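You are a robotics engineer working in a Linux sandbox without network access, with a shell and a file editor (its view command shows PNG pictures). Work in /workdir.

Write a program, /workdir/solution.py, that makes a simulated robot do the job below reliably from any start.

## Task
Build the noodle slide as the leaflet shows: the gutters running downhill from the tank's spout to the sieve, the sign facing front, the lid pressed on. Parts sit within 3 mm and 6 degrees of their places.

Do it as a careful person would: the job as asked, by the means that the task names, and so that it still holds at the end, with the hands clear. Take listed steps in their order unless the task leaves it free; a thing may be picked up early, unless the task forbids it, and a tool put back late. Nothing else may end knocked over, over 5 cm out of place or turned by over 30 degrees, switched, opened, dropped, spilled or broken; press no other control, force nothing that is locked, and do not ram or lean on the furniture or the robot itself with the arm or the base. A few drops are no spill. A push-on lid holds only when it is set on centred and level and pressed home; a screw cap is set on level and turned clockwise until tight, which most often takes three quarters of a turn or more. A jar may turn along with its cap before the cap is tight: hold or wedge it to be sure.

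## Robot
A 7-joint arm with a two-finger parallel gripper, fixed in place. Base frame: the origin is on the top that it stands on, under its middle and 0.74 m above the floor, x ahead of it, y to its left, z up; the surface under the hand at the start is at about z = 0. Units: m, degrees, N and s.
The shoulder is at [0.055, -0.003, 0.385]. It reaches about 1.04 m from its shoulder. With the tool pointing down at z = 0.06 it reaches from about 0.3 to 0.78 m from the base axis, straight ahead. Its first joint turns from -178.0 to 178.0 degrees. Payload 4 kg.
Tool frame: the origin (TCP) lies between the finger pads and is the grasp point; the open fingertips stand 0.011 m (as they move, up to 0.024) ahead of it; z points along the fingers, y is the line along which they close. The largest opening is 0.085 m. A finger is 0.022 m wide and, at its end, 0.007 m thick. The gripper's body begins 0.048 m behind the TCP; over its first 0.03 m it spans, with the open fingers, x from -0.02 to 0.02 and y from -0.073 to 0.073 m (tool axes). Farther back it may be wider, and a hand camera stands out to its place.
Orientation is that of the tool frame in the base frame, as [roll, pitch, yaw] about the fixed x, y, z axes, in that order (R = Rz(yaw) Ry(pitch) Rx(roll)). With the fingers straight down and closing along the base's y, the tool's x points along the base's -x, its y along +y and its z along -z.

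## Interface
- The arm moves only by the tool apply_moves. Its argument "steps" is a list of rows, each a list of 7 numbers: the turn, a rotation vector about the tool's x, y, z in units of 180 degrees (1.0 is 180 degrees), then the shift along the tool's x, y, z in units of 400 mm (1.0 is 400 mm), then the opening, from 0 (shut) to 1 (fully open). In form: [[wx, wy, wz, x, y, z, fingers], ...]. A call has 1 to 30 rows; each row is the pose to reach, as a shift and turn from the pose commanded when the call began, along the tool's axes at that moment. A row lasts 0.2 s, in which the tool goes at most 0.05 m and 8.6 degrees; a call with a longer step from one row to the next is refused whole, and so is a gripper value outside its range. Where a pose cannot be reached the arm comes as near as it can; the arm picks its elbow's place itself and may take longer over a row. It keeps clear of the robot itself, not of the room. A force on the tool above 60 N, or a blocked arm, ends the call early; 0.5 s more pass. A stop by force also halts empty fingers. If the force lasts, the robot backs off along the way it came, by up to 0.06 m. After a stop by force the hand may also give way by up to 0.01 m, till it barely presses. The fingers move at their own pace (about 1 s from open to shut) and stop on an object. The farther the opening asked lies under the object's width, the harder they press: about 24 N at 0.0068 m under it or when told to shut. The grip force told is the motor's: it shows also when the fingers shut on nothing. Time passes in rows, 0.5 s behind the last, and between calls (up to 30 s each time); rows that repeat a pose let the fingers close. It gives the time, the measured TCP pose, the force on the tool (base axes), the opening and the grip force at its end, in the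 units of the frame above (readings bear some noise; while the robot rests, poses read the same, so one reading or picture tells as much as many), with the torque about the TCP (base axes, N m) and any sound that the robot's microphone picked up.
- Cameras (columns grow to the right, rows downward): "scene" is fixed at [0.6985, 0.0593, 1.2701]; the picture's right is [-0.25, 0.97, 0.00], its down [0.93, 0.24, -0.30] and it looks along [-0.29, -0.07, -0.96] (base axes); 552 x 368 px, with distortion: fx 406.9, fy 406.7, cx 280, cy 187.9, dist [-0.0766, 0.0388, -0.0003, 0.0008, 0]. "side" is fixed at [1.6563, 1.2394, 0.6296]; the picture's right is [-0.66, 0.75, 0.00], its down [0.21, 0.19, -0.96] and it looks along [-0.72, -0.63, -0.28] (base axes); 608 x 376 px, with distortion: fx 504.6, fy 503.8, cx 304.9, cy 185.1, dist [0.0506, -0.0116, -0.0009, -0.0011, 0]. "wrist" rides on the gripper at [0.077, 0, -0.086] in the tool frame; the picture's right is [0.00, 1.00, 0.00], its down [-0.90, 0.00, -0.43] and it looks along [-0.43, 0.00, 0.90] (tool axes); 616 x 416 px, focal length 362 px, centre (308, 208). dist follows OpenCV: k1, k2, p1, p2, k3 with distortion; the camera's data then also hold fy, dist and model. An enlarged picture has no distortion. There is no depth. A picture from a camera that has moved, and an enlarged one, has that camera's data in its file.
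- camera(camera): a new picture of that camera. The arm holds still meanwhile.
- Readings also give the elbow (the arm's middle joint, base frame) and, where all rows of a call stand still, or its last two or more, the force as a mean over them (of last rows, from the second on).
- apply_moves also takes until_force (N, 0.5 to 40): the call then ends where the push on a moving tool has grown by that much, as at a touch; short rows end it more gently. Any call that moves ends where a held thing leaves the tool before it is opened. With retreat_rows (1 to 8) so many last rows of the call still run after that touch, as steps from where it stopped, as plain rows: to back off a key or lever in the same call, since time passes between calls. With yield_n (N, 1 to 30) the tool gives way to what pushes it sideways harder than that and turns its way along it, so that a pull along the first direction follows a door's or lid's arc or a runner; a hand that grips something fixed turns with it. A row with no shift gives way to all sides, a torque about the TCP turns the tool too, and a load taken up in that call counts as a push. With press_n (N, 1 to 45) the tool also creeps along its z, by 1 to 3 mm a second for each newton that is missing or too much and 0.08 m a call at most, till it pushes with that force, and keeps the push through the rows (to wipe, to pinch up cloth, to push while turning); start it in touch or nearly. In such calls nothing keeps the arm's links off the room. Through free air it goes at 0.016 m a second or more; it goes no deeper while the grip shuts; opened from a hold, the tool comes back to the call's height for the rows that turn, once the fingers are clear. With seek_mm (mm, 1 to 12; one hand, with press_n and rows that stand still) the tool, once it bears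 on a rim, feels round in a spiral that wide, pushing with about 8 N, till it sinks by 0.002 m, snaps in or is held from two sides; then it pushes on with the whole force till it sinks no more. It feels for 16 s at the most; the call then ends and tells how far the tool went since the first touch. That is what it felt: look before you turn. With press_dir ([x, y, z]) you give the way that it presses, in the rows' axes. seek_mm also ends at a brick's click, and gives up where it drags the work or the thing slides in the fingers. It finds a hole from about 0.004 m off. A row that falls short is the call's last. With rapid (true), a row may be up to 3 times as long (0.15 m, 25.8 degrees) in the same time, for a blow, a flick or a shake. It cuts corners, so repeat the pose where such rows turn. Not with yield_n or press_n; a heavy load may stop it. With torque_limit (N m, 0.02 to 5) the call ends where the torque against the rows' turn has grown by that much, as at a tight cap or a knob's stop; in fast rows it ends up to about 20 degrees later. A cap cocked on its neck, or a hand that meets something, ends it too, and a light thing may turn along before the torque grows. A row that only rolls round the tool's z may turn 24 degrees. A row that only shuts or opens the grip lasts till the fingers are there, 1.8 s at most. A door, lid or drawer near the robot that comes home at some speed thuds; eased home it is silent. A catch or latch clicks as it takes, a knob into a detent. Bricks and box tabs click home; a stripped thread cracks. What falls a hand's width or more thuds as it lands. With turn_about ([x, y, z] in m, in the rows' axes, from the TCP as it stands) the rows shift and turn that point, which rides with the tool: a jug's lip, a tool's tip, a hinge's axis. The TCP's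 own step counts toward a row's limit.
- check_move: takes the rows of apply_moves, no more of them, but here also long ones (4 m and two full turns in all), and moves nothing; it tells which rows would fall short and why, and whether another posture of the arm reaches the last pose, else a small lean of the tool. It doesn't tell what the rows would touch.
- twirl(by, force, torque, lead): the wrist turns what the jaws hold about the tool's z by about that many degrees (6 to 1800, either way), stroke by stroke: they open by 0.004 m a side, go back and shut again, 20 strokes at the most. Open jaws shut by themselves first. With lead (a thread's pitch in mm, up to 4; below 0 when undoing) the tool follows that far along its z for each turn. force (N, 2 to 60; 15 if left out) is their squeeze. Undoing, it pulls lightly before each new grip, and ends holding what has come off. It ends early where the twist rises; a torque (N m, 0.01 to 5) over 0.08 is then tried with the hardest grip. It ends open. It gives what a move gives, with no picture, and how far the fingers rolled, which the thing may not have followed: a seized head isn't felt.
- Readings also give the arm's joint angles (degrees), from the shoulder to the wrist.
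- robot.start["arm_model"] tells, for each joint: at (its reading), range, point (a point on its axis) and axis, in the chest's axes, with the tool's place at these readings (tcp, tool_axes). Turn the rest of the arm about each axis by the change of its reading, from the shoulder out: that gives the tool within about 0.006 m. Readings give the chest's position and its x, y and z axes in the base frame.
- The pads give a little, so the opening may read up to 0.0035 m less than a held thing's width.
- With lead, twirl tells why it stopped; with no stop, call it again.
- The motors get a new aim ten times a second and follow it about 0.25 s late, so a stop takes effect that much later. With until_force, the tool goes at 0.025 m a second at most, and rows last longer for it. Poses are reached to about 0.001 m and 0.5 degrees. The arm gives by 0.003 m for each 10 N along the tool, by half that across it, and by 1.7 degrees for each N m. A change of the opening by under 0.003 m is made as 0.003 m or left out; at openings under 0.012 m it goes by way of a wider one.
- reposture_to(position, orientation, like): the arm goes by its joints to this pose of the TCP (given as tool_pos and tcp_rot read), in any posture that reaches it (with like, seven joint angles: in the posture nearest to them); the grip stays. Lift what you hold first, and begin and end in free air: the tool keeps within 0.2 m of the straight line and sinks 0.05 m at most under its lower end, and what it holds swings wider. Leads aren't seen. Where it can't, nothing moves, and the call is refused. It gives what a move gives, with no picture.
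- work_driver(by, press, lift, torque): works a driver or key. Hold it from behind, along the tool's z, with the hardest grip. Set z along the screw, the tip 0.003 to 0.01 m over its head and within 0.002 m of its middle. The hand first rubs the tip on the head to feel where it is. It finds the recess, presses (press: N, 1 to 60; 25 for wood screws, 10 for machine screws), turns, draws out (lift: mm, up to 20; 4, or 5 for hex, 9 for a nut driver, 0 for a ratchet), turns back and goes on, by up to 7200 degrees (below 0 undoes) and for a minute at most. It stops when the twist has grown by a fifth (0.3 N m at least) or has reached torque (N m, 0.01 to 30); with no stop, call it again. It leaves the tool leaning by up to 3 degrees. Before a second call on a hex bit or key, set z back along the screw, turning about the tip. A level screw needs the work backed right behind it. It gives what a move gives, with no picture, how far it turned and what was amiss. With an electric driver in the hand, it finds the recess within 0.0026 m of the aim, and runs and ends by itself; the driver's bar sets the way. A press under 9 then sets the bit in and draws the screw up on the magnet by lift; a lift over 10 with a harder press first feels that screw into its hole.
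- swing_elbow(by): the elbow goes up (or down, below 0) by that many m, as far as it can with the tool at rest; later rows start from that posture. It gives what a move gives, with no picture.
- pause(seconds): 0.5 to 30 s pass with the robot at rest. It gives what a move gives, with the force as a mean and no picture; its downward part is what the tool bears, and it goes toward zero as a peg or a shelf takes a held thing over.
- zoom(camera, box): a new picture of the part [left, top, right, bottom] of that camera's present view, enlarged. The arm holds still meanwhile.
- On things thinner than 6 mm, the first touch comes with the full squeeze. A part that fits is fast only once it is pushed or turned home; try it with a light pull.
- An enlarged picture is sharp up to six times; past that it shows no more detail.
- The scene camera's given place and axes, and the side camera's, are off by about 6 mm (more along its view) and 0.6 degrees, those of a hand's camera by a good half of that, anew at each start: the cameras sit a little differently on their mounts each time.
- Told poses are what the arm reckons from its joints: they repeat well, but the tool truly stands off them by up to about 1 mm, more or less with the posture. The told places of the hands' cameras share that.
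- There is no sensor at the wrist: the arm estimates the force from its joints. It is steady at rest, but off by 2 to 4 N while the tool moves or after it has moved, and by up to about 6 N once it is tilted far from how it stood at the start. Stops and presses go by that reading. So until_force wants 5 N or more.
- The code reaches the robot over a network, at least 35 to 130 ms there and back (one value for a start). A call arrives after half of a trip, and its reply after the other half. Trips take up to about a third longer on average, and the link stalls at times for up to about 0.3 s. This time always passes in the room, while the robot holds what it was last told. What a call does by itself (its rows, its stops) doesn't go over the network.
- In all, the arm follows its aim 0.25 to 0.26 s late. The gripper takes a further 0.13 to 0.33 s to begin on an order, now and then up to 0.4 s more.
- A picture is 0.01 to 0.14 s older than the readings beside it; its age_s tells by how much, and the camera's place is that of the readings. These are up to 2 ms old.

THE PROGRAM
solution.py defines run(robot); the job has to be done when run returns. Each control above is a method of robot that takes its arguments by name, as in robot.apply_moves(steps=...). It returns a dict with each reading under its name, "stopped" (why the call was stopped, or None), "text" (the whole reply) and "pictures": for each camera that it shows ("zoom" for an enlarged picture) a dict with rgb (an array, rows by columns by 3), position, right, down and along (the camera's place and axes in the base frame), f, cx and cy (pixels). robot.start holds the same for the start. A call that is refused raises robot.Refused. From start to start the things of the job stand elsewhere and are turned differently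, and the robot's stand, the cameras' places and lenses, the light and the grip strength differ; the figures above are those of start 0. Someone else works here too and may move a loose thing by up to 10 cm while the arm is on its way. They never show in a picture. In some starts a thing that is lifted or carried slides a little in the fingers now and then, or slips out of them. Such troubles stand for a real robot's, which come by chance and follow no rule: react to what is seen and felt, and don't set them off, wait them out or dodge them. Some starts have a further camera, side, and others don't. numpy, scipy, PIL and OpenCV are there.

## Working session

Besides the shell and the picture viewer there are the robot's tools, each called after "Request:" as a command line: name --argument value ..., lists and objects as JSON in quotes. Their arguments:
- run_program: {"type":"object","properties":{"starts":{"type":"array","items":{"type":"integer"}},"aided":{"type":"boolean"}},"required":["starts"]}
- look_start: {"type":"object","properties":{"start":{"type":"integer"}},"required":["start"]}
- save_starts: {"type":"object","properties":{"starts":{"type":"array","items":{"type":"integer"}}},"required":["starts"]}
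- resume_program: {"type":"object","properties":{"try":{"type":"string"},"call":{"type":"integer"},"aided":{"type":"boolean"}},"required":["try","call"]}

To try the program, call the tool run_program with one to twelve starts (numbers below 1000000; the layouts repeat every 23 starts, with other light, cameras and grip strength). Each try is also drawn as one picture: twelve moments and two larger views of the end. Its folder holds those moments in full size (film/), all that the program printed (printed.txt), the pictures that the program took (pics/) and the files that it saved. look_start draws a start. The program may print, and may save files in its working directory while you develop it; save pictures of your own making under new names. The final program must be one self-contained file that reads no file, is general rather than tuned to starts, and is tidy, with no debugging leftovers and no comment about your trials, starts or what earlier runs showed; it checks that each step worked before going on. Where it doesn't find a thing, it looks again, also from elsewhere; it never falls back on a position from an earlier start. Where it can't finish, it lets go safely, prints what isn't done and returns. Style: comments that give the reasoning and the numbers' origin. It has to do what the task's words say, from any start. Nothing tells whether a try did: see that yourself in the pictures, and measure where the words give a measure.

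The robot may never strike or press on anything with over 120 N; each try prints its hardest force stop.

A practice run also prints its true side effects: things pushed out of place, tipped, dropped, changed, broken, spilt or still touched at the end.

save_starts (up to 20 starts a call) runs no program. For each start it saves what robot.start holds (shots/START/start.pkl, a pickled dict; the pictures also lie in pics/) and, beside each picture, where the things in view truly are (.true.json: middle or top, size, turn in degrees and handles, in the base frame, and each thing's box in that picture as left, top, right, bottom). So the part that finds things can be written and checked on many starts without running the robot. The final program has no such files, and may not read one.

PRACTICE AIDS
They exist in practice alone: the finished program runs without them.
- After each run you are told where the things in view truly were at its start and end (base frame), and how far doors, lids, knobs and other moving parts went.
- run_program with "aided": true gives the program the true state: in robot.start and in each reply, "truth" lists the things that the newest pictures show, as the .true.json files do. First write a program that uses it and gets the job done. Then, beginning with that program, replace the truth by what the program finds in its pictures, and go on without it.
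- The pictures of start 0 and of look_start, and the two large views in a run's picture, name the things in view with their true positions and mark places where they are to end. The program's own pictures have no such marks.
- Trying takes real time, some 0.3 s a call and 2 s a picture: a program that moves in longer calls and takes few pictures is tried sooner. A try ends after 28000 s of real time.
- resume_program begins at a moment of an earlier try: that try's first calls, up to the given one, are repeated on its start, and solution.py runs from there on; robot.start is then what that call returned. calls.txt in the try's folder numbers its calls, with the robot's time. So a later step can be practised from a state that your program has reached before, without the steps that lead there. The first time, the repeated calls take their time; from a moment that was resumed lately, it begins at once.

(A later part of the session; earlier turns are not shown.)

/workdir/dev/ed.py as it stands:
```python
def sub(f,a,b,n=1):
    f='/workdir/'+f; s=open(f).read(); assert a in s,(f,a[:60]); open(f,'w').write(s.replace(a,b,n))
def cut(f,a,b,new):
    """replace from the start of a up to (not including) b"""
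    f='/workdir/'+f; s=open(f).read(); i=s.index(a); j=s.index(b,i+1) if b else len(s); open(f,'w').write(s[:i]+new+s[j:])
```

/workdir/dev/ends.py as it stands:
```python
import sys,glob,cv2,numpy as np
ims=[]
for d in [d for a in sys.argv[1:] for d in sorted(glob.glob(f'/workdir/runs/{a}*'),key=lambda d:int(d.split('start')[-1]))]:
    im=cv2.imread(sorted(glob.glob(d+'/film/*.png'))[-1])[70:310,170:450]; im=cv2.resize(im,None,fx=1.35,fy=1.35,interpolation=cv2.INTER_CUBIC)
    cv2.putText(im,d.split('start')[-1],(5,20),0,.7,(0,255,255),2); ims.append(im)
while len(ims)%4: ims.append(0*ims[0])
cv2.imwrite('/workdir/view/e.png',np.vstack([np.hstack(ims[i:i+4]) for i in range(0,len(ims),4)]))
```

Request:
run_program --starts '[212,213,214,215,216,217,218,219,220,221,222,317]'

```text
start 212: the program ran to its end; ended at 1161 s after 552 calls; force stops 0; side effects: none; picture: runs/028_start212/film.png
truly, at the start (base frame, m): slide board middle [0.318, -0.025, 0.016], turned -93.0 degrees; one ring bamboo pole middle [0.133, 0.543, 0.038], turned -56.0 degrees; two ring bamboo pole middle [0.262, 0.358, 0.058], turned 97.0 degrees; three ring bamboo pole middle [0.2, 0.33, 0.085], turned 90.0 degrees; four ring bamboo pole middle [0.14, 0.39, 0.105], turned 90.0 degrees; five ring bamboo pole middle [0.14, 0.27, 0.125], turned 90.0 degrees; six ring bamboo pole middle [0.14, 0.33, 0.145], turned 90.0 degrees; bamboo gutter middle [0.472, -0.408, 0.024], turned 90.0 degrees; bamboo gutter middle [0.4, -0.402, 0.024], turned 82.0 degrees; bamboo gutter middle [0.324, -0.353, 0.024], turned 91.0 degrees; bamboo gutter middle [0.247, -0.45, 0.024], turned 81.0 degrees; bamboo gutter middle [0.161, -0.414, 0.024], turned 89.0 degrees; wooden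 tub middle [0.377, 0.302, 0.018], turned -44.0 degrees; noodle sieve middle [0.304, 0.489, 0.018], turned -163.0 degrees; dipping cup middle [0.452, 0.539, 0.024], turned -105.0 degrees; dipping cup middle [0.518, 0.347, 0.024], turned 32.0 degrees
truly, at the end (base frame, m): slide board middle [0.318, -0.025, 0.016], turned -93.0 degrees; one ring bamboo pole middle [0.245, 0.019, 0.049], turned -93.0 degrees; two ring bamboo pole middle [0.238, -0.126, 0.069], turned -2.0 degrees; three ring bamboo pole middle [0.328, -0.19, 0.089], turned -3.0 degrees; four ring bamboo pole middle [0.392, -0.098, 0.109], turned -3.0 degrees; five ring bamboo pole middle [0.399, 0.047, 0.129], turned -2.0 degrees; six ring bamboo pole middle [0.404, 0.158, 0.149], turned -2.0 degrees; bamboo gutter middle [0.392, -0.098, 0.215], turned -93.0 degrees; bamboo gutter middle [0.399, 0.048, 0.255], turned -92.0 degrees; bamboo gutter middle [0.329, -0.19, 0.175], turned 177.0 degrees; bamboo gutter middle [0.238, -0.127, 0.135], turned 87.0 degrees; bamboo gutter middle [0.245, 0.018, 0.095], turned 87.0 degrees; wooden tub middle [0.262, 0.126, 0.044], turned -46.0 degrees; noodle sieve middle [0.261, 0.126, 0.058], turned 179.0 degrees; dipping cup middle [0.316, -0.11, 0.05], turned -104.0 degrees; dipping cup middle [0.32, -0.02, 0.05], turned -6.0 degrees

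start 213: the program ran to its end; ended at 1120 s after 553 calls; force stops 0; side effects: none; picture: runs/028_start213/film.png
truly, at the start (base frame, m): slide board middle [0.31, -0.049, 0.016], turned 90.0 degrees; one ring bamboo pole middle [0.469, 0.262, 0.038], turned -12.0 degrees; two ring bamboo pole middle [0.058, 0.559, 0.058], turned 27.0 degrees; three ring bamboo pole middle [0.2, 0.33, 0.085], turned 90.0 degrees; four ring bamboo pole middle [0.14, 0.39, 0.105], turned 90.0 degrees; five ring bamboo pole middle [0.14, 0.27, 0.125], turned 90.0 degrees; six ring bamboo pole middle [0.14, 0.33, 0.145], turned 90.0 degrees; bamboo gutter middle [0.481, -0.453, 0.024], turned -83.0 degrees; bamboo gutter middle [0.406, -0.447, 0.024], turned 91.0 degrees; bamboo gutter middle [0.322, -0.414, 0.024], turned 93.0 degrees; bamboo gutter middle [0.228, -0.384, 0.024], turned 91.0 degrees; bamboo gutter middle [0.16, -0.487, 0.024], turned 94.0 degrees; wooden tub middle [0.347, 0.278, 0.018], turned 95.0 degrees; noodle sieve middle [0.382, 0.465, 0.018], turned 76.0 degrees; dipping cup middle [0.466, 0.33, 0.024], turned 130.0 degrees; dipping cup middle [0.527, 0.038, 0.024], turned -82.0 degrees
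truly, at the end (base frame, m): slide board middle [0.31, -0.049, 0.016], turned 90.0 degrees; one ring bamboo pole middle [0.386, -0.089, 0.049], turned -1.0 degrees; two ring bamboo pole middle [0.386, 0.056, 0.069], turned 0.0 degrees; three ring bamboo pole middle [0.293, 0.116, 0.089], turned 90.0 degrees; four ring bamboo pole middle [0.233, 0.021, 0.109], turned 0.0 degrees; five ring bamboo pole middle [0.233, -0.124, 0.129], turned 0.0 degrees; six ring bamboo pole middle [0.233, -0.236, 0.149], turned 0.0 degrees; bamboo gutter middle [0.292, 0.116, 0.175], turned 0.0 degrees; bamboo gutter middle [0.233, 0.02, 0.215], turned 90.0 degrees; bamboo gutter middle [0.386, 0.057, 0.135], turned -90.0 degrees; bamboo gutter middle [0.386, -0.088, 0.095], turned -90.0 degrees; bamboo gutter middle [0.233, -0.125, 0.255], turned 90.0 degrees; wooden tub middle [0.374, -0.197, 0.044], turned 2.0 degrees; noodle sieve middle [0.374, -0.197, 0.058], turned -45.0 degrees; dipping cup middle [0.308, -0.054, 0.05], turned 75.0 degrees; dipping cup middle [0.307, 0.036, 0.05], turned -67.0 degrees

start 214: the program ran to its end; ended at 1247 s after 604 calls; force stops 0; side effects: none; picture: runs/028_start214/film.png
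truly, at the start (base frame, m): slide board middle [0.324, -0.044, 0.016], turned -79.0 degrees; one ring bamboo pole middle [0.077, 0.375, 0.038], turned 7.0 degrees; two ring bamboo pole middle [0.226, 0.566, 0.058], turned 141.0 degrees; three ring bamboo pole middle [0.2, 0.33, 0.085], turned 90.0 degrees; four ring bamboo pole middle [0.14, 0.39, 0.105], turned 90.0 degrees; five ring bamboo pole middle [0.14, 0.27, 0.125], turned 90.0 degrees; six ring bamboo pole middle [0.14, 0.33, 0.145], turned 90.0 degrees; bamboo gutter middle [0.534, -0.4, 0.024], turned -99.0 degrees; bamboo gutter middle [0.416, -0.488, 0.024], turned -69.0 degrees; bamboo gutter middle [0.312, -0.403, 0.024], turned 95.0 degrees; bamboo gutter middle [0.24, -0.405, 0.024], turned 93.0 degrees; bamboo gutter middle [0.154, -0.406, 0.024], turned 88.0 degrees; wooden tub middle [0.326, 0.29, 0.018], turned 63.0 degrees; noodle sieve middle [0.314, 0.453, 0.018], turned -2.0 degrees; dipping cup middle [0.52, 0.314, 0.024], turned -174.0 degrees; dipping cup middle [0.537, 0.107, 0.024], turned -178.0 degrees
truly, at the end (base frame, m): slide board middle [0.324, -0.044, 0.016], turned -79.0 degrees; one ring bamboo pole middle [0.243, -0.019, 0.049], turned -79.0 degrees; two ring bamboo pole middle [0.27, -0.161, 0.069], turned 10.0 degrees; three ring bamboo pole middle [0.372, -0.203, 0.089], turned 10.0 degrees; four ring bamboo pole middle [0.413, -0.098, 0.109], turned 11.0 degrees; five ring bamboo pole middle [0.386, 0.044, 0.129], turned 11.0 degrees; six ring bamboo pole middle [0.365, 0.154, 0.149], turned 11.0 degrees; bamboo gutter middle [0.386, 0.046, 0.255], turned -79.0 degrees; bamboo gutter middle [0.413, -0.097, 0.215], turned -79.0 degrees; bamboo gutter middle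 [0.373, -0.203, 0.175], turned -169.0 degrees; bamboo gutter middle [0.27, -0.162, 0.135], turned 101.0 degrees; bamboo gutter middle [0.243, -0.019, 0.095], turned 101.0 degrees; wooden tub middle [0.234, 0.09, 0.044], turned 28.0 degrees; noodle sieve middle [0.234, 0.09, 0.058], turned -32.0 degrees; dipping cup middle [0.326, -0.038, 0.05], turned 145.0 degrees; dipping cup middle [0.342, -0.126, 0.05], turned 153.0 degrees

start 215: the program ran to its end; ended at 1110 s after 558 calls; force stops 0; side effects: none; picture: runs/028_start215/film.png
truly, at the start (base frame, m): slide board middle [0.287, -0.051, 0.016], turned 88.0 degrees; one ring bamboo pole middle [0.128, 0.544, 0.038], turned -50.0 degrees; two ring bamboo pole middle [0.291, 0.559, 0.058], turned -69.0 degrees; three ring bamboo pole middle [0.2, 0.33, 0.085], turned 90.0 degrees; four ring bamboo pole middle [0.14, 0.39, 0.105], turned 90.0 degrees; five ring bamboo pole middle [0.14, 0.27, 0.125], turned 90.0 degrees; six ring bamboo pole middle [0.14, 0.33, 0.145], turned 90.0 degrees; bamboo gutter middle [0.504, -0.4, 0.024], turned 120.0 degrees; bamboo gutter middle [0.4, -0.385, 0.024], turned -87.0 degrees; bamboo gutter middle [0.318, -0.402, 0.024], turned 91.0 degrees; bamboo gutter middle [0.234, -0.383, 0.024], turned 88.0 degrees; bamboo gutter middle [0.167, -0.451, 0.024], turned 89.0 degrees; wooden tub middle [0.433, 0.27, 0.018], turned 107.0 degrees; noodle sieve middle [0.317, 0.444, 0.018], turned 90.0 degrees; dipping cup middle [0.494, 0.13, 0.024], turned -9.0 degrees; dipping cup middle [0.505, 0.031, 0.024], turned -168.0 degrees
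truly, at the end (base frame, m): slide board middle [0.287, -0.051, 0.016], turned 88.0 degrees; one ring bamboo pole middle [0.361, -0.094, 0.049], turned -93.0 degrees; two ring bamboo pole middle [0.367, 0.051, 0.069], turned -93.0 degrees; three ring bamboo pole middle [0.277, 0.115, 0.089], turned 87.0 degrees; four ring bamboo pole middle [0.213, 0.022, 0.109], turned -2.0 degrees; five ring bamboo pole middle [0.206, -0.122, 0.129], turned -2.0 degrees; six ring bamboo pole middle [0.201, -0.234, 0.149], turned -2.0 degrees; bamboo gutter middle [0.368, 0.052, 0.135], turned -92.0 degrees; bamboo gutter middle [0.361, -0.093, 0.095], turned -92.0 degrees; bamboo gutter middle [0.276, 0.115, 0.175], turned -3.0 degrees; bamboo gutter middle [0.206, -0.123, 0.255], turned 87.0 degrees; bamboo gutter middle [0.213, 0.021, 0.215], turned 88.0 degrees; wooden tub middle [0.344, -0.201, 0.044], turned 104.0 degrees; noodle sieve middle [0.345, -0.201, 0.058], turned 44.0 degrees; dipping cup middle [0.288, 0.035, 0.05], turned -7.0 degrees; dipping cup middle [0.284, -0.056, 0.05], turned 166.0 degrees

start 216: the program ran to its end; ended at 1148 s after 578 calls; force stops 0; side effects: none; picture: runs/028_start216/film.png
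truly, at the start (base frame, m): slide board middle [0.355, -0.06, 0.016], turned 95.0 degrees; one ring bamboo pole middle [0.27, 0.587, 0.038], turned -97.0 degrees; two ring bamboo pole middle [0.504, 0.317, 0.058], turned -69.0 degrees; three ring bamboo pole middle [0.2, 0.33, 0.085], turned 90.0 degrees; four ring bamboo pole middle [0.14, 0.39, 0.105], turned 90.0 degrees; five ring bamboo pole middle [0.14, 0.27, 0.125], turned 90.0 degrees; six ring bamboo pole middle [0.14, 0.33, 0.145], turned 90.0 degrees; bamboo gutter middle [0.48, -0.493, 0.024], turned -93.0 degrees; bamboo gutter middle [0.388, -0.406, 0.024], turned 90.0 degrees; bamboo gutter middle [0.32, -0.401, 0.024], turned 90.0 degrees; bamboo gutter middle [0.24, -0.405, 0.024], turned 93.0 degrees; bamboo gutter middle [0.137, -0.502, 0.024], turned -76.0 degrees; wooden tub middle [0.289, 0.275, 0.018], turned 85.0 degrees; noodle sieve middle [0.359, 0.43, 0.018], turned -102.0 degrees; dipping cup middle [0.441, 0.31, 0.024], turned -179.0 degrees; dipping cup middle [0.487, 0.224, 0.024], turned 167.0 degrees
truly, at the end (base frame, m): slide board middle [0.355, -0.06, 0.016], turned 95.0 degrees; one ring bamboo pole middle [0.434, -0.092, 0.049], turned -175.0 degrees; two ring bamboo pole middle [0.42, 0.052, 0.069], turned -85.0 degrees; three ring bamboo pole middle [0.322, 0.103, 0.089], turned 96.0 degrees; four ring bamboo pole middle [0.271, 0.002, 0.109], turned 6.0 degrees; five ring bamboo pole middle [0.284, -0.142, 0.129], turned 5.0 degrees; six ring bamboo pole middle [0.295, -0.253, 0.149], turned 5.0 degrees; bamboo gutter middle [0.321, 0.103, 0.175], turned 6.0 degrees; bamboo gutter middle [0.285, -0.142, 0.255], turned 95.0 degrees; bamboo gutter middle [0.271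, 0.002, 0.215], turned 96.0 degrees; bamboo gutter middle [0.42, 0.053, 0.135], turned -85.0 degrees; bamboo gutter middle [0.433, -0.091, 0.095], turned -85.0 degrees; wooden tub middle [0.431, -0.201, 0.044], turned 76.0 degrees; noodle sieve middle [0.432, -0.201, 0.058], turned 175.0 degrees; dipping cup middle [0.343, 0.025, 0.05], turned 34.0 degrees; dipping cup middle [0.352, -0.065, 0.05], turned 135.0 degrees

start 217: the program ran to its end; ended at 1103 s after 563 calls; force stops 0; side effects: none; picture: runs/028_start217/film.png
truly, at the start (base frame, m): slide board middle [0.329, -0.056, 0.016], turned 91.0 degrees; one ring bamboo pole middle [0.026, 0.482, 0.038], turned 105.0 degrees; two ring bamboo pole middle [0.065, 0.326, 0.058], turned -29.0 degrees; three ring bamboo pole middle [0.2, 0.33, 0.085], turned 90.0 degrees; four ring bamboo pole middle [0.14, 0.39, 0.105], turned 90.0 degrees; five ring bamboo pole middle [0.14, 0.27, 0.125], turned 90.0 degrees; six ring bamboo pole middle [0.14, 0.33, 0.145], turned 90.0 degrees; bamboo gutter middle [0.534, -0.488, 0.024], turned -92.0 degrees; bamboo gutter middle [0.52, -0.275, 0.024], turned 87.0 degrees; bamboo gutter middle [0.319, -0.384, 0.024], turned 91.0 degrees; bamboo gutter middle [0.235, -0.42, 0.024], turned 93.0 degrees; bamboo gutter middle [0.16, -0.401, 0.024], turned 88.0 degrees; wooden tub middle [0.31, 0.272, 0.018], turned 110.0 degrees; noodle sieve middle [0.328, 0.456, 0.018], turned 51.0 degrees; dipping cup middle [0.529, 0.104, 0.024], turned -132.0 degrees; dipping cup middle [0.539, 0.258, 0.024], turned 45.0 degrees
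truly, at the end (base frame, m): slide board middle [0.329, -0.056, 0.016], turned 91.0 degrees; one ring bamboo pole middle [0.406, -0.095, 0.049], turned -89.0 degrees; two ring bamboo pole middle [0.403, 0.05, 0.069], turned -179.0 degrees; three ring bamboo pole middle [0.309, 0.108, 0.089], turned 91.0 degrees; four ring bamboo pole middle [0.251, 0.012, 0.109], turned 1.0 degrees; five ring bamboo pole middle [0.253, -0.133, 0.129], turned 1.0 degrees; six ring bamboo pole middle [0.256, -0.245, 0.149], turned 1.0 degrees; bamboo gutter middle [0.406, -0.094, 0.095], turned -89.0 degrees; bamboo gutter middle [0.308, 0.108, 0.175], turned 1.0 degrees; bamboo gutter middle [0.403, 0.051, 0.135], turned -89.0 degrees; bamboo gutter middle [0.251, 0.011, 0.215], turned 91.0 degrees; bamboo gutter middle [0.253, -0.134, 0.255], turned 91.0 degrees; wooden tub middle [0.396, -0.202, 0.044], turned 65.0 degrees; noodle sieve middle [0.395, -0.203, 0.058], turned -37.0 degrees; dipping cup middle [0.327, -0.061, 0.05], turned -161.0 degrees; dipping cup middle [0.325, 0.028, 0.05], turned 3.0 degrees

start 218: the program ran to its end; ended at 1168 s after 595 calls; force stops 0; side effects: none; picture: runs/028_start218/film.png
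truly, at the start (base frame, m): slide board middle [0.295, -0.038, 0.016], turned 94.0 degrees; one ring bamboo pole middle [0.068, 0.496, 0.038], turned 133.0 degrees; two ring bamboo pole middle [0.469, 0.292, 0.058], turned -17.0 degrees; three ring bamboo pole middle [0.2, 0.33, 0.085], turned 90.0 degrees; four ring bamboo pole middle [0.14, 0.39, 0.105], turned 90.0 degrees; five ring bamboo pole middle [0.14, 0.27, 0.125], turned 90.0 degrees; six ring bamboo pole middle [0.14, 0.33, 0.145], turned 90.0 degrees; bamboo gutter middle [0.526, -0.412, 0.024], turned -91.0 degrees; bamboo gutter middle [0.411, -0.435, 0.024], turned 77.0 degrees; bamboo gutter middle [0.323, -0.396, 0.024], turned 95.0 degrees; bamboo gutter middle [0.253, -0.404, 0.024], turned 90.0 degrees; bamboo gutter middle [0.186, -0.403, 0.024], turned 93.0 degrees; wooden tub middle [0.295, 0.269, 0.018], turned 91.0 degrees; noodle sieve middle [0.325, 0.431, 0.018], turned -147.0 degrees; dipping cup middle [0.512, 0.179, 0.024], turned 39.0 degrees; dipping cup middle [0.534, -0.013, 0.024], turned 90.0 degrees
truly, at the end (base frame, m): slide board middle [0.295, -0.038, 0.016], turned 94.0 degrees; one ring bamboo pole middle [0.373, -0.072, 0.049], turned 4.0 degrees; two ring bamboo pole middle [0.363, 0.073, 0.069], turned -85.0 degrees; three ring bamboo pole middle [0.266, 0.126, 0.089], turned 93.0 degrees; four ring bamboo pole middle [0.213, 0.027, 0.109], turned -85.0 degrees; five ring bamboo pole middle [0.223, -0.118, 0.129], turned 4.0 degrees; six ring bamboo pole middle [0.231, -0.23, 0.149], turned -86.0 degrees; bamboo gutter middle [0.373, -0.072, 0.095], turned -86.0 degrees; bamboo gutter middle [0.363, 0.074, 0.135], turned -86.0 degrees; bamboo gutter middle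 [0.265, 0.126, 0.175], turned 4.0 degrees; bamboo gutter middle [0.213, 0.026, 0.215], turned 94.0 degrees; bamboo gutter middle [0.223, -0.119, 0.255], turned 94.0 degrees; wooden tub middle [0.369, -0.181, 0.044], turned 5.0 degrees; noodle sieve middle [0.369, -0.18, 0.058], turned 158.0 degrees; dipping cup middle [0.293, -0.043, 0.05], turned 3.0 degrees; dipping cup middle [0.286, 0.047, 0.05], turned 107.0 degrees

start 219: the program ran to its end; ended at 1315 s after 658 calls; force stops 0; side effects: none; picture: runs/028_start219/film.png
truly, at the start (base frame, m): slide board middle [0.305, -0.026, 0.016], turned 88.0 degrees; one ring bamboo pole middle [0.273, 0.241, 0.038], turned -44.0 degrees; two ring bamboo pole middle [-0.011, 0.286, 0.014], turned -172.0 degrees; three ring bamboo pole middle [0.2, 0.33, 0.085], turned 90.0 degrees; four ring bamboo pole middle [0.14, 0.39, 0.105], turned 90.0 degrees; five ring bamboo pole middle [0.14, 0.27, 0.125], turned 90.0 degrees; six ring bamboo pole middle [0.14, 0.33, 0.145], turned 90.0 degrees; bamboo gutter middle [0.52, -0.355, 0.024], turned -76.0 degrees; bamboo gutter middle [0.406, -0.377, 0.024], turned 95.0 degrees; bamboo gutter middle [0.329, -0.419, 0.024], turned 83.0 degrees; bamboo gutter middle [0.237, -0.439, 0.024], turned 87.0 degrees; bamboo gutter middle [0.132, -0.395, 0.024], turned 93.0 degrees; wooden tub middle [0.389, 0.289, 0.018], turned -179.0 degrees; noodle sieve middle [0.322, 0.456, 0.018], turned 143.0 degrees; dipping cup middle [0.503, 0.209, 0.024], turned 167.0 degrees; dipping cup middle [0.542, 0.426, 0.024], turned 14.0 degrees
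truly, at the end (base frame, m): slide board middle [0.305, -0.026, 0.016], turned 88.0 degrees; one ring bamboo pole middle [0.38, -0.068, 0.049], turned -92.0 degrees; two ring bamboo pole middle [0.384, 0.076, 0.069], turned -2.0 degrees; three ring bamboo pole middle [0.293, 0.139, 0.089], turned 88.0 degrees; four ring bamboo pole middle [0.23, 0.046, 0.109], turned -2.0 degrees; five ring bamboo pole middle [0.225, -0.099, 0.129], turned -1.0 degrees; six ring bamboo pole middle [0.222, -0.211, 0.149], turned -2.0 degrees; bamboo gutter middle [0.38, -0.067, 0.095], turned -92.0 degrees; bamboo gutter middle [0.226, -0.1, 0.255], turned 88.0 degrees; bamboo gutter middle [0.292, 0.14, 0.175], turned -2.0 degrees; bamboo gutter middle [0.384, 0.078, 0.135], turned -92.0 degrees; bamboo gutter middle [0.23, 0.045, 0.215], turned 88.0 degrees; wooden tub middle [0.364, -0.176, 0.044], turned 169.0 degrees; noodle sieve middle [0.365, -0.176, 0.058], turned 2.0 degrees; dipping cup middle [0.303, -0.032, 0.05], turned 137.0 degrees; dipping cup middle [0.305, 0.059, 0.05], turned -32.0 degrees

start 220: the program ran to its end; ended at 1039 s after 536 calls; force stops 0; side effects: none; picture: runs/028_start220/film.png
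truly, at the start (base frame, m): slide board middle [0.341, -0.021, 0.016], turned 90.0 degrees; one ring bamboo pole middle [0.069, 0.427, 0.038], turned 137.0 degrees; two ring bamboo pole middle [0.039, 0.368, 0.058], turned -127.0 degrees; three ring bamboo pole middle [0.2, 0.33, 0.085], turned 90.0 degrees; four ring bamboo pole middle [0.14, 0.39, 0.105], turned 90.0 degrees; five ring bamboo pole middle [0.14, 0.27, 0.125], turned 90.0 degrees; six ring bamboo pole middle [0.14, 0.33, 0.145], turned 90.0 degrees; bamboo gutter middle [0.496, -0.501, 0.024], turned -70.0 degrees; bamboo gutter middle [0.385, -0.411, 0.024], turned 87.0 degrees; bamboo gutter middle [0.311, -0.399, 0.024], turned 89.0 degrees; bamboo gutter middle [0.235, -0.422, 0.024], turned 92.0 degrees; bamboo gutter middle [0.155, -0.39, 0.024], turned 81.0 degrees; wooden tub middle [0.309, 0.286, 0.018], turned 92.0 degrees; noodle sieve middle [0.324, 0.432, 0.018], turned 79.0 degrees; dipping cup middle [0.532, 0.112, 0.024], turned -110.0 degrees; dipping cup middle [0.437, 0.412, 0.024], turned 63.0 degrees
truly, at the end (base frame, m): slide board middle [0.341, -0.021, 0.016], turned 90.0 degrees; one ring bamboo pole middle [0.416, -0.061, 0.049], turned 0.0 degrees; two ring bamboo pole middle [0.416, 0.085, 0.069], turned 180.0 degrees; three ring bamboo pole middle [0.323, 0.144, 0.089], turned 89.0 degrees; four ring bamboo pole middle [0.263, 0.049, 0.109], turned 0.0 degrees; five ring bamboo pole middle [0.263, -0.096, 0.129], turned 0.0 degrees; six ring bamboo pole middle [0.263, -0.208, 0.149], turned 0.0 degrees; bamboo gutter middle [0.416, -0.06, 0.095], turned -90.0 degrees; bamboo gutter middle [0.322, 0.145, 0.175], turned 0.0 degrees; bamboo gutter middle [0.263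, 0.049, 0.215], turned 90.0 degrees; bamboo gutter middle [0.416, 0.086, 0.135], turned -90.0 degrees; bamboo gutter middle [0.263, -0.096, 0.255], turned 90.0 degrees; wooden tub middle [0.403, -0.169, 0.044], turned 55.0 degrees; noodle sieve middle [0.404, -0.168, 0.058], turned -22.0 degrees; dipping cup middle [0.338, -0.026, 0.05], turned -125.0 degrees; dipping cup middle [0.337, 0.064, 0.05], turned 37.0 degrees

start 221: the program ran to its end; ended at 1201 s after 608 calls; force stops 0; side effects: none; picture: runs/028_start221/film.png
truly, at the start (base frame, m): slide board middle [0.341, -0.068, 0.016], turned 88.0 degrees; one ring bamboo pole middle [0.404, 0.562, 0.038], turned 102.0 degrees; two ring bamboo pole middle [0.071, 0.538, 0.058], turned 90.0 degrees; three ring bamboo pole middle [0.2, 0.33, 0.085], turned 90.0 degrees; four ring bamboo pole middle [0.14, 0.39, 0.105], turned 90.0 degrees; five ring bamboo pole middle [0.14, 0.27, 0.125], turned 90.0 degrees; six ring bamboo pole middle [0.14, 0.33, 0.145], turned 90.0 degrees; bamboo gutter middle [0.478, -0.492, 0.024], turned 83.0 degrees; bamboo gutter middle [0.398, -0.407, 0.024], turned 88.0 degrees; bamboo gutter middle [0.32, -0.401, 0.024], turned 90.0 degrees; bamboo gutter middle [0.232, -0.433, 0.024], turned 95.0 degrees; bamboo gutter middle [0.152, -0.423, 0.024], turned 89.0 degrees; wooden tub middle [0.311, 0.232, 0.018], turned 92.0 degrees; noodle sieve middle [0.32, 0.424, 0.018], turned -102.0 degrees; dipping cup middle [0.528, 0.314, 0.024], turned 124.0 degrees; dipping cup middle [0.441, 0.32, 0.024], turned 12.0 degrees
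truly, at the end (base frame, m): slide board middle [0.341, -0.068, 0.016], turned 88.0 degrees; one ring bamboo pole middle [0.415, -0.11, 0.049], turned -2.0 degrees; two ring bamboo pole middle [0.419, 0.035, 0.069], turned -2.0 degrees; three ring bamboo pole middle [0.328, 0.098, 0.089], turned 88.0 degrees; four ring bamboo pole middle [0.265, 0.005, 0.109], turned -2.0 degrees; five ring bamboo pole middle [0.261, -0.14, 0.129], turned -1.0 degrees; six ring bamboo pole middle [0.257, -0.252, 0.149], turned -2.0 degrees; bamboo gutter middle [0.327, 0.098, 0.175], turned -1.0 degrees; bamboo gutter middle [0.261, -0.141, 0.255], turned 88.0 degrees; bamboo gutter middle [0.266, 0.004, 0.215], turned 88.0 degrees; bamboo gutter middle [0.415, -0.109, 0.095], turned -92.0 degrees; bamboo gutter middle [0.419, 0.036, 0.135], turned -92.0 degrees; wooden tub middle [0.4, -0.217, 0.044], turned 13.0 degrees; noodle sieve middle [0.4, -0.217, 0.058], turned 157.0 degrees; dipping cup middle [0.34, 0.018, 0.05], turned 99.0 degrees; dipping cup middle [0.337, -0.073, 0.05], turned -49.0 degrees

start 222: the program ran to its end; ended at 1201 s after 611 calls; force stops 0; side effects: none; picture: runs/028_start222/film.png
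truly, at the start (base frame, m): slide board middle [0.304, -0.039, 0.016], turned 93.0 degrees; one ring bamboo pole middle [0.282, 0.264, 0.015], turned 92.0 degrees; two ring bamboo pole middle [0.195, 0.541, 0.058], turned 52.0 degrees; three ring bamboo pole middle [0.2, 0.33, 0.085], turned 90.0 degrees; four ring bamboo pole middle [0.14, 0.39, 0.105], turned 90.0 degrees; five ring bamboo pole middle [0.14, 0.27, 0.125], turned 90.0 degrees; six ring bamboo pole middle [0.14, 0.33, 0.145], turned 90.0 degrees; bamboo gutter middle [0.521, -0.36, 0.024], turned 88.0 degrees; bamboo gutter middle [0.403, -0.448, 0.024], turned 78.0 degrees; bamboo gutter middle [0.32, -0.401, 0.024], turned 90.0 degrees; bamboo gutter middle [0.246, -0.389, 0.024], turned 88.0 degrees; bamboo gutter middle [0.163, -0.374, 0.024], turned 87.0 degrees; wooden tub middle [0.379, 0.287, 0.018], turned 94.0 degrees; noodle sieve middle [0.352, 0.444, 0.018], turned -96.0 degrees; dipping cup middle [0.49, 0.319, 0.024], turned -12.0 degrees; dipping cup middle [0.492, 0.183, 0.024], turned 28.0 degrees
truly, at the end (base frame, m): slide board middle [0.304, -0.039, 0.016], turned 93.0 degrees; one ring bamboo pole middle [0.381, -0.075, 0.049], turned 93.0 degrees; two ring bamboo pole middle [0.374, 0.07, 0.069], turned 3.0 degrees; three ring bamboo pole middle [0.278, 0.125, 0.089], turned 92.0 degrees; four ring bamboo pole middle [0.223, 0.028, 0.109], turned 3.0 degrees; five ring bamboo pole middle [0.23, -0.117, 0.129], turned 93.0 degrees; six ring bamboo pole middle [0.235, -0.229, 0.149], turned 3.0 degrees; bamboo gutter middle [0.374, 0.071, 0.135], turned -87.0 degrees; bamboo gutter middle [0.381, -0.074, 0.095], turned -87.0 degrees; bamboo gutter middle [0.277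, 0.126, 0.175], turned 3.0 degrees; bamboo gutter middle [0.23, -0.118, 0.255], turned 93.0 degrees; bamboo gutter middle [0.223, 0.027, 0.215], turned 93.0 degrees; wooden tub middle [0.375, -0.184, 0.044], turned 85.0 degrees; noodle sieve middle [0.374, -0.183, 0.058], turned 148.0 degrees; dipping cup middle [0.301, -0.044, 0.05], turned -60.0 degrees; dipping cup middle [0.297, 0.046, 0.05], turned 19.0 degrees

start 317: the program ran to its end; ended at 1377 s after 679 calls; force stops 0; side effects: none; picture: runs/028_start317/film.png
truly, at the start (base frame, m): slide board middle [0.302, -0.058, 0.016], turned -85.0 degrees; one ring bamboo pole middle [0.262, 0.565, 0.038], turned -95.0 degrees; two ring bamboo pole middle [0.178, 0.587, 0.058], turned -9.0 degrees; three ring bamboo pole middle [0.1, 0.33, 0.085], turned 90.0 degrees; four ring bamboo pole middle [0.04, 0.39, 0.105], turned 90.0 degrees; five ring bamboo pole middle [0.04, 0.27, 0.125], turned 90.0 degrees; six ring bamboo pole middle [0.04, 0.33, 0.145], turned 90.0 degrees; bamboo gutter middle [0.401, -0.437, 0.024], turned 107.0 degrees; bamboo gutter middle [0.309, -0.412, 0.024], turned 91.0 degrees; bamboo gutter middle [0.238, -0.447, 0.024], turned 86.0 degrees; bamboo gutter middle [0.151, -0.418, 0.024], turned 78.0 degrees; bamboo gutter middle [0.043, -0.37, 0.024], turned 107.0 degrees; wooden tub middle [0.207, 0.258, 0.018], turned 110.0 degrees; noodle sieve middle [0.204, 0.425, 0.018], turned 84.0 degrees; dipping cup middle [0.344, 0.266, 0.024], turned -175.0 degrees; dipping cup middle [0.431, 0.252, 0.024], turned 51.0 degrees
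truly, at the end (base frame, m): slide board middle [0.302, -0.058, 0.016], turned -85.0 degrees; one ring bamboo pole middle [0.223, -0.025, 0.049], turned -85.0 degrees; two ring bamboo pole middle [0.236, -0.169, 0.069], turned -175.0 degrees; three ring bamboo pole middle [0.333, -0.221, 0.089], turned 5.0 degrees; four ring bamboo pole middle [0.385, -0.121, 0.109], turned 5.0 degrees; five ring bamboo pole middle [0.372, 0.023, 0.129], turned 5.0 degrees; six ring bamboo pole middle [0.362, 0.135, 0.149], turned 5.0 degrees; bamboo gutter middle [0.335, -0.221, 0.175], turned -175.0 degrees; bamboo gutter middle [0.372, 0.024, 0.255], turned -85.0 degrees; bamboo gutter middle [0.385, -0.121, 0.215], turned -85.0 degrees; bamboo gutter middle [0.223, -0.026, 0.095], turned 95.0 degrees; bamboo gutter middle [0.236, -0.17, 0.135], turned 95.0 degrees; wooden tub middle [0.226, 0.084, 0.044], turned 100.0 degrees; noodle sieve middle [0.225, 0.083, 0.058], turned 46.0 degrees; dipping cup middle [0.304, -0.053, 0.05], turned 129.0 degrees; dipping cup middle [0.311, -0.143, 0.05], turned -12.0 degrees
```

```bash
cd /workdir && export OMP_NUM_THREADS=1; python dev/ends.py 028; ls runs/028_start214 | head; ls runs/028_start214/pics | tail -4; head -c 600 runs/028_start214/calls.txt; echo; tail -n 45 runs/028_start214/calls.txt | cut -c1-140 | grep -v "^$" | head -20; for d in runs/028_*; do echo $d printed=$(wc -c < $d/printed.txt) pauses=$(grep -c pause $d/calls.txt) snap=$(grep -c snap $d/calls.txt) left=$(grep -c "left the" $d/calls.txt); done
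```

```text
calls.txt
film
film.png
pics
printed.txt
solution.py
657_wrist.json
657_wrist.png
660_wrist.json
660_wrist.png
1 3.6 s pause
2 5.2 s apply_moves
3 6.6 s swing_elbow
4 9.5 s apply_moves
5 12.7 s apply_moves
6 14.1 s apply_moves
7 14.2 s camera
8 16.9 s apply_moves
9 18.3 s apply_moves
10 18.4 s camera
11 21.0 s apply_moves
12 22.5 s apply_moves
13 22.6 s camera
14 26.2 s apply_moves
15 27.6 s apply_moves
16 27.8 s camera
17 30.3 s apply_moves
18 31.7 s apply_moves
19 33.1 s apply_moves
20 33.2 s camera
21 35.9 s apply_moves
22 37.3 s apply_moves
23 37.4 s camera
24 70.2 s apply_moves
25 71.9 s swing_elbow
26 74.5 s apply_moves
27 75.9 s apply_moves
28 76.0 s camera
29 80.5 s apply_moves
30 82.1 s swing_
560 1171.9 s apply_moves
561 1174.1 s apply_moves
562 1174.2 s camera
563 1175.7 s apply_moves
564 1179.7 s apply_moves
565 1179.8 s camera
566 1181.8 s apply_moves
567 1184.2 s apply_moves
568 1184.3 s camera
569 1189.8 s apply_moves
570 1191.4 s apply_moves
571 1192.8 s apply_moves
572 1194.2 s apply_moves
573 1194.3 s camera
574 1196.3 s apply_moves
575 1196.4 s camera
576 1198.2 s apply_moves
577 1200.8 s apply_moves
578 1204.2 s apply_moves
579 1205.9 s apply_moves
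runs/028_start212 printed=0 pauses=2 snap=0 left=0
runs/028_start213 printed=0 pauses=3 snap=0 left=0
runs/028_start214 printed=0 pauses=4 snap=0 left=0
runs/028_start215 printed=0 pauses=3 snap=0 left=0
runs/028_start216 printed=0 pauses=3 snap=0 left=0
runs/028_start217 printed=0 pauses=3 snap=0 left=0
runs/028_start218 printed=0 pauses=3 snap=0 left=0
runs/028_start219 printed=0 pauses=3 snap=0 left=0
runs/028_start220 printed=0 pauses=3 snap=0 left=0
runs/028_start221 printed=0 pauses=4 snap=0 left=0
runs/028_start222 printed=0 pauses=2 snap=0 left=0
runs/028_start317 printed=0 pauses=4 snap=0 left=0
```

View /workdir/view/e.png

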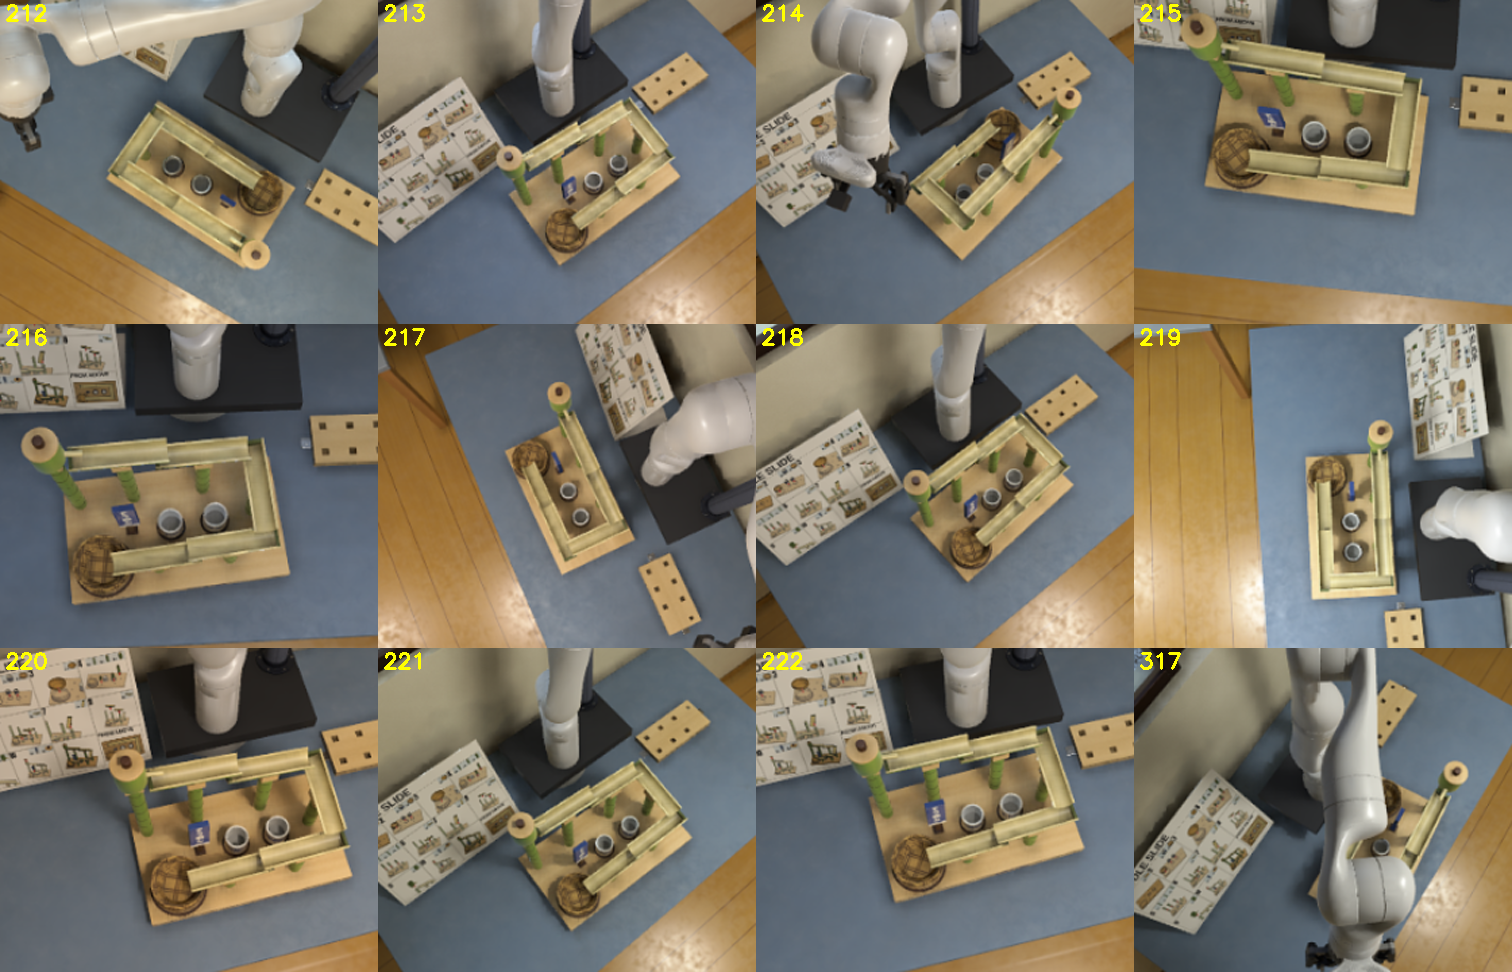

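```bash
cd /workdir && export OMP_NUM_THREADS=1; cat > dev/why.py <<'EOF'
import glob,cv2,numpy as np,sys
ims=[]
for d in sorted(glob.glob(f'/workdir/runs/{sys.argv[1]}*')):
    calls=[l.split() for l in open(d+'/calls.txt') if l.strip()]
    ps=[i for i,c in enumerate(calls) if c[3]=='pause'][1:-1]
    for i in ps:
        cam=max(j for j in range(i) if calls[j][3]=='camera'); n=int(calls[cam][0])
        print(d[-3:],'pause at',calls[i][0],''.join(c[3][0] for c in calls[i-14:i]),'then',''.join(c[3][0] for c in calls[i:i+5]))
        im=cv2.resize(cv2.imread(glob.glob(f'{d}/pics/*{n:03d}_wrist.png')[0]),None,fx=.5,fy=.5,interpolation=cv2.INTER_AREA)
        cv2.putText(im,f'{d[-3:]} #{n} pause {calls[i][0]}',(4,15),0,.5,(0,255,255),1); ims.append(im)
while len(ims)%5: ims.append(0*ims[0])
cv2.imwrite('/workdir/view/w.png',np.vstack([np.hstack(ims[i:i+5]) for i in range(0,len(ims),5)]))
EOF
python dev/why.py 028
cat > /tmp/meas.py <<'EOF'
import numpy as np
# board x y yaw | poles 1-6 x y | gutters on 1-5 x y yaw | tub | sieve | cups
D={212:"318 -25 -93|245 19 238 -126 328 -190 392 -98 399 47 404 158|245 18 87 238 -127 87 329 -190 177 392 -98 -93 399 48 -92|262 126 261 126 320 -20 316 -110",
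213:"310 -49 90|386 -89 386 56 293 116 233 21 233 -124 233 -236|386 -88 -90 386 57 -90 292 116 0 233 20 90 233 -125 90|374 -197 374 -197 308 -54 307 36",
214:"324 -44 -79|243 -19 270 -161 372 -203 413 -98 386 44 365 154|243 -19 101 270 -162 101 373 -203 -169 413 -97 -79 386 46 -79|234 90 234 90 326 -38 342 -126",
215:"287 -51 88|361 -94 367 51 277 115 213 22 206 -122 201 -234|361 -93 -92 368 52 -92 276 115 -3 213 21 88 206 -123 87|344 -201 345 -201 284 -56 288 35",
216:"355 -60 95|434 -92 420 52 322 103 271 2 284 -142 295 -253|433 -91 -85 420 53 -85 321 103 6 271 2 96 285 -142 95|431 -201 432 -201 352 -65 343 25",
217:"329 -56 91|406 -95 403 50 309 108 251 12 253 -133 256 -245|406 -94 -89 403 51 -89 308 108 1 251 11 91 253 -134 91|396 -202 395 -203 327 -61 325 28",
218:"295 -38 94|373 -72 363 73 266 126 213 27 223 -118 231 -230|373 -72 -86 363 74 -86 265 126 4 213 26 94 223 -119 94|369 -181 369 -180 293 -43 286 47",
219:"305 -26 88|380 -68 384 76 293 139 230 46 225 -99 222 -211|380 -67 -92 384 78 -92 292 140 -2 230 45 88 226 -100 88|364 -176 365 -176 303 -32 305 59",
220:"341 -21 90|416 -61 416 85 323 144 263 49 263 -96 263 -208|416 -60 -90 416 86 -90 322 145 0 263 49 90 263 -96 90|403 -169 404 -168 338 -26 337 64",
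221:"341 -68 88|415 -110 419 35 328 98 265 5 261 -140 257 -252|415 -109 -92 419 36 -92 327 98 -1 266 4 88 261 -141 88|400 -217 400 -217 337 -73 340 18",
222:"304 -39 93|381 -75 374 70 278 125 223 28 230 -117 235 -229|381 -74 -87 374 71 -87 277 126 3 223 27 93 230 -118 93|375 -184 374 -183 301 -44 297 46",
317:"302 -58 -85|223 -25 236 -169 333 -221 385 -121 372 23 362 135|223 -26 95 236 -170 95 335 -221 -175 385 -121 -85 372 24 -85|226 84 225 83 304 -53 311 -143"}
H=np.array([(-40,-75.5),(105,-75.5),(165,17.5),(70,77.5),(-75,77.5),(-187,77.5)]); R=np.array([(-148,-63.7)]*2+[(-5,2.5),(85,2.5)])
for s,t in D.items():
    b,p,g,r=[np.array(x.split(),float) for x in t.split('|')]; g=g.reshape(-1,3); P=np.r_[p.reshape(-1,2),g[:,:2],r.reshape(-1,2)]-b[:2]; W=np.r_[H,H[:5],R]
    def err(y): c,n=np.cos(np.radians(y)),np.sin(np.radians(y)); return np.linalg.norm(P@[[c,-n],[n,c]]-W,axis=1)
    y=min(b[2]+np.linspace(-.5,.5,21),key=lambda y:(err(y)**2).sum())
    print(s,'worst mm %.1f'%err(y).max(),'worst gutter turn %.1f'%np.abs((g[:,2]-y-[180,180,-90,0,0]+180)%360-180).max())
EOF
python /tmp/meas.py
```

```text
213 pause at 288 aaaacaasaacaac then paaaa
212 worst mm 1.6 worst gutter turn 0.6
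213 worst mm 1.1 worst gutter turn 0.1
214 worst mm 1.8 worst gutter turn 0.2
215 worst mm 1.7 worst gutter turn 0.6
216 worst mm 1.9 worst gutter turn 0.5
217 worst mm 1.7 worst gutter turn 0.2
218 worst mm 1.8 worst gutter turn 0.2
219 worst mm 1.3 worst gutter turn 0.4
220 worst mm 2.0 worst gutter turn 0.1
221 worst mm 1.5 worst gutter turn 0.6
222 worst mm 1.7 worst gutter turn 0.2
317 worst mm 1.2 worst gutter turn 0.1Traceback (most recent call last):
  File "/workdir/dev/why.py", line 9, in <module>
    im=cv2.resize(cv2.imread(glob.glob(f'{d}/pics/*{n:03d}_wrist.png')[0]),None,fx=.5,fy=.5,interpolation=cv2.INTER_AREA)
                             ~~~~~~~~~~~~~~~~~~~~~~~~~~~~~~~~~~~~~~~~~^^^
IndexError: list index out of range
```

```bash
cd /workdir && ls runs/028_start213/pics | grep png | tr '\n' ' ' | cut -c1-700; echo; grep camera runs/028_start213/calls.txt | cut -d' ' -f1 | tr '\n' ' ' | cut -c1-400; echo; sed -n 1,25p dev/rep.py | cut -c1-200
```

```text
000_scene.png 000_side.png 000_wrist.png 007_wrist.png 010_wrist.png 014_wrist.png 018_wrist.png 022_wrist.png 027_wrist.png 032_wrist.png 036_wrist.png 042_wrist.png 050_wrist.png 054_wrist.png 057_wrist.png 065_wrist.png 067_wrist.png 074_wrist.png 078_wrist.png 082_wrist.png 086_wrist.png 090_wrist.png 092_wrist.png 098_wrist.png 103_wrist.png 107_wrist.png 110_wrist.png 119_wrist.png 122_wrist.png 128_wrist.png 136_wrist.png 139_wrist.png 142_wrist.png 150_wrist.png 155_wrist.png 161_wrist.png 166_wrist.png 169_wrist.png 173_wrist.png 177_wrist.png 180_wrist.png 186_wrist.png 194_wrist.png 197_wrist.png 200_wrist.png 205_wrist.png 207_wrist.png 215_wrist.png 220_wrist.png 223_wrist.png 2

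5 8 11 14 17 21 25 28 32 38 41 44 50 52 57 61 64 67 71 73 78 82 85 88 96 98 103 110 113 116 123 127 132 137 140 143 147 150 155 162 165 168 172 174 181 186 189 192 195 197 202 208 211 214 219 221 226 232 235 238 245 247 252 258 261 264 270 273 278 284 287 296 299 302 305 308 312 322 326 330 333 336 343 345 350 356 359 362 369 371 376 382 385 388 394 396 401 407 410 413 419 422 427 435 438 441 446 

from vis import *
SH={s.name:s for s in [BOARD,RACK,GUTTER,TANK,LID,SIGN,CUP,TUB,SIEVE,LEAFLET,STAND,*POLES.values()]}
class Run:
    def __init__(s,name):
        s.dir=sorted(glob.glob(f'/workdir/runs/{name}*'))[0]; s.S=pickle.load(open(s.dir+'/state.pkl','rb')); s.files=[f for f in sorted(glob.glob(s.dir+'/pics/*_wrist.png'),key=lambda f:int(f.split('
        s.files=s.files[-len(s.S):]; s.calls=[x['call'] for x in s.S]; s.final=s.S[-1]['after']
    def things(s,snap):
        a=s.final['area']; R=room_shape(*(a.T.ravel()*1000))[:2]
        return R+[Thing(SH[n],p.copy()) for n,p in snap['things'] if n in SH]
    def view(s,call,mount=None):
        i=s.calls.index(call); x=s.S[i]; p=json.load(open(s.files[i][:-3]+'json')); p={k:np.array(v) if isinstance(v,list) else v for k,v in p.items()}; p['rgb']=cv2.imread(s.files[i])[:,:,::-1]
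        g=int(np.clip(round(x['gap']),0,85)); v=View(p,Thing(hand_shape(g,g),x['tool']),s.final['mount'].copy() if mount is None else mount).balance(s.final['tone']); v.rgb=p['rgb']; v.told=x['told'];
        return v
    def show(s,call,which='after',scale=1):
        v=s.view(call); W=s.things(v.state[which]); 
        if v.state['load'] and which=='before':
            t=min((t for t in W if t.shape.name==v.state['load'][0]),key=lambda t:0); 
        im=draw(v,W[3:],W,scale); cv2.putText(im,str(call),(5,18),0,.6,(0,255,255),1); return im
def world_at(r,call):
    """best known poses of all things in that picture"""
    v=r.view(call); i=r.calls.index(call); survey=len(v.state['before']['things'])<5 or i<9
    W=r.things(r.S[9]['before'] if survey else v.state['before']); shown=[]
    for name,pre,post,q in ([] if survey else v.state['fits']):
        t=shown[0] if shown else min((t for t in W if t.shape.name==name),key=lambda t:np.linalg.norm(t.pose[:3,3]-pre[:3,3]))
        if not shown and v.state['load'] and v.state.get('after'):
```

```bash
cd /workdir && python - <<'EOF'
import sys; sys.path.insert(0,'dev')
from ed import sub
sub('dev/why.py',"glob.glob(f'{d}/pics/*{n:03d}_wrist.png')[0]","sorted(glob.glob(d+'/pics/*_wrist.png'),key=lambda f:int(f.split('/')[-1].split('_')[0]))[sum(c[3]=='camera' for c in calls[:i])]")
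EOF
python dev/why.py 028
```

```text
213 pause at 288 aaaacaasaacaac then paaaa
214 pause at 151 sacaacaacasaaa then paasa
214 pause at 360 aaaasacaacaaaa then paaaa
215 pause at 353 acaasasaaacaac then paasa
216 pause at 387 acaaaacaacaaaa then paaaa
217 pause at 64 acaaaacaaacaac then paaaa
218 pause at 210 caaasacaacaaca then paasa
219 pause at 583 caaaacaaaacaac then paaaa
220 pause at 85 cacaaaacaaacaa then paaaa
221 pause at 216 caaasacaacaaca then paasa
221 pause at 457 acaaaacaacaaca then paaaa
317 pause at 114 aaacaaaacaacaa then paaaa
317 pause at 571 acaacaacaaaaac then paaaa
```

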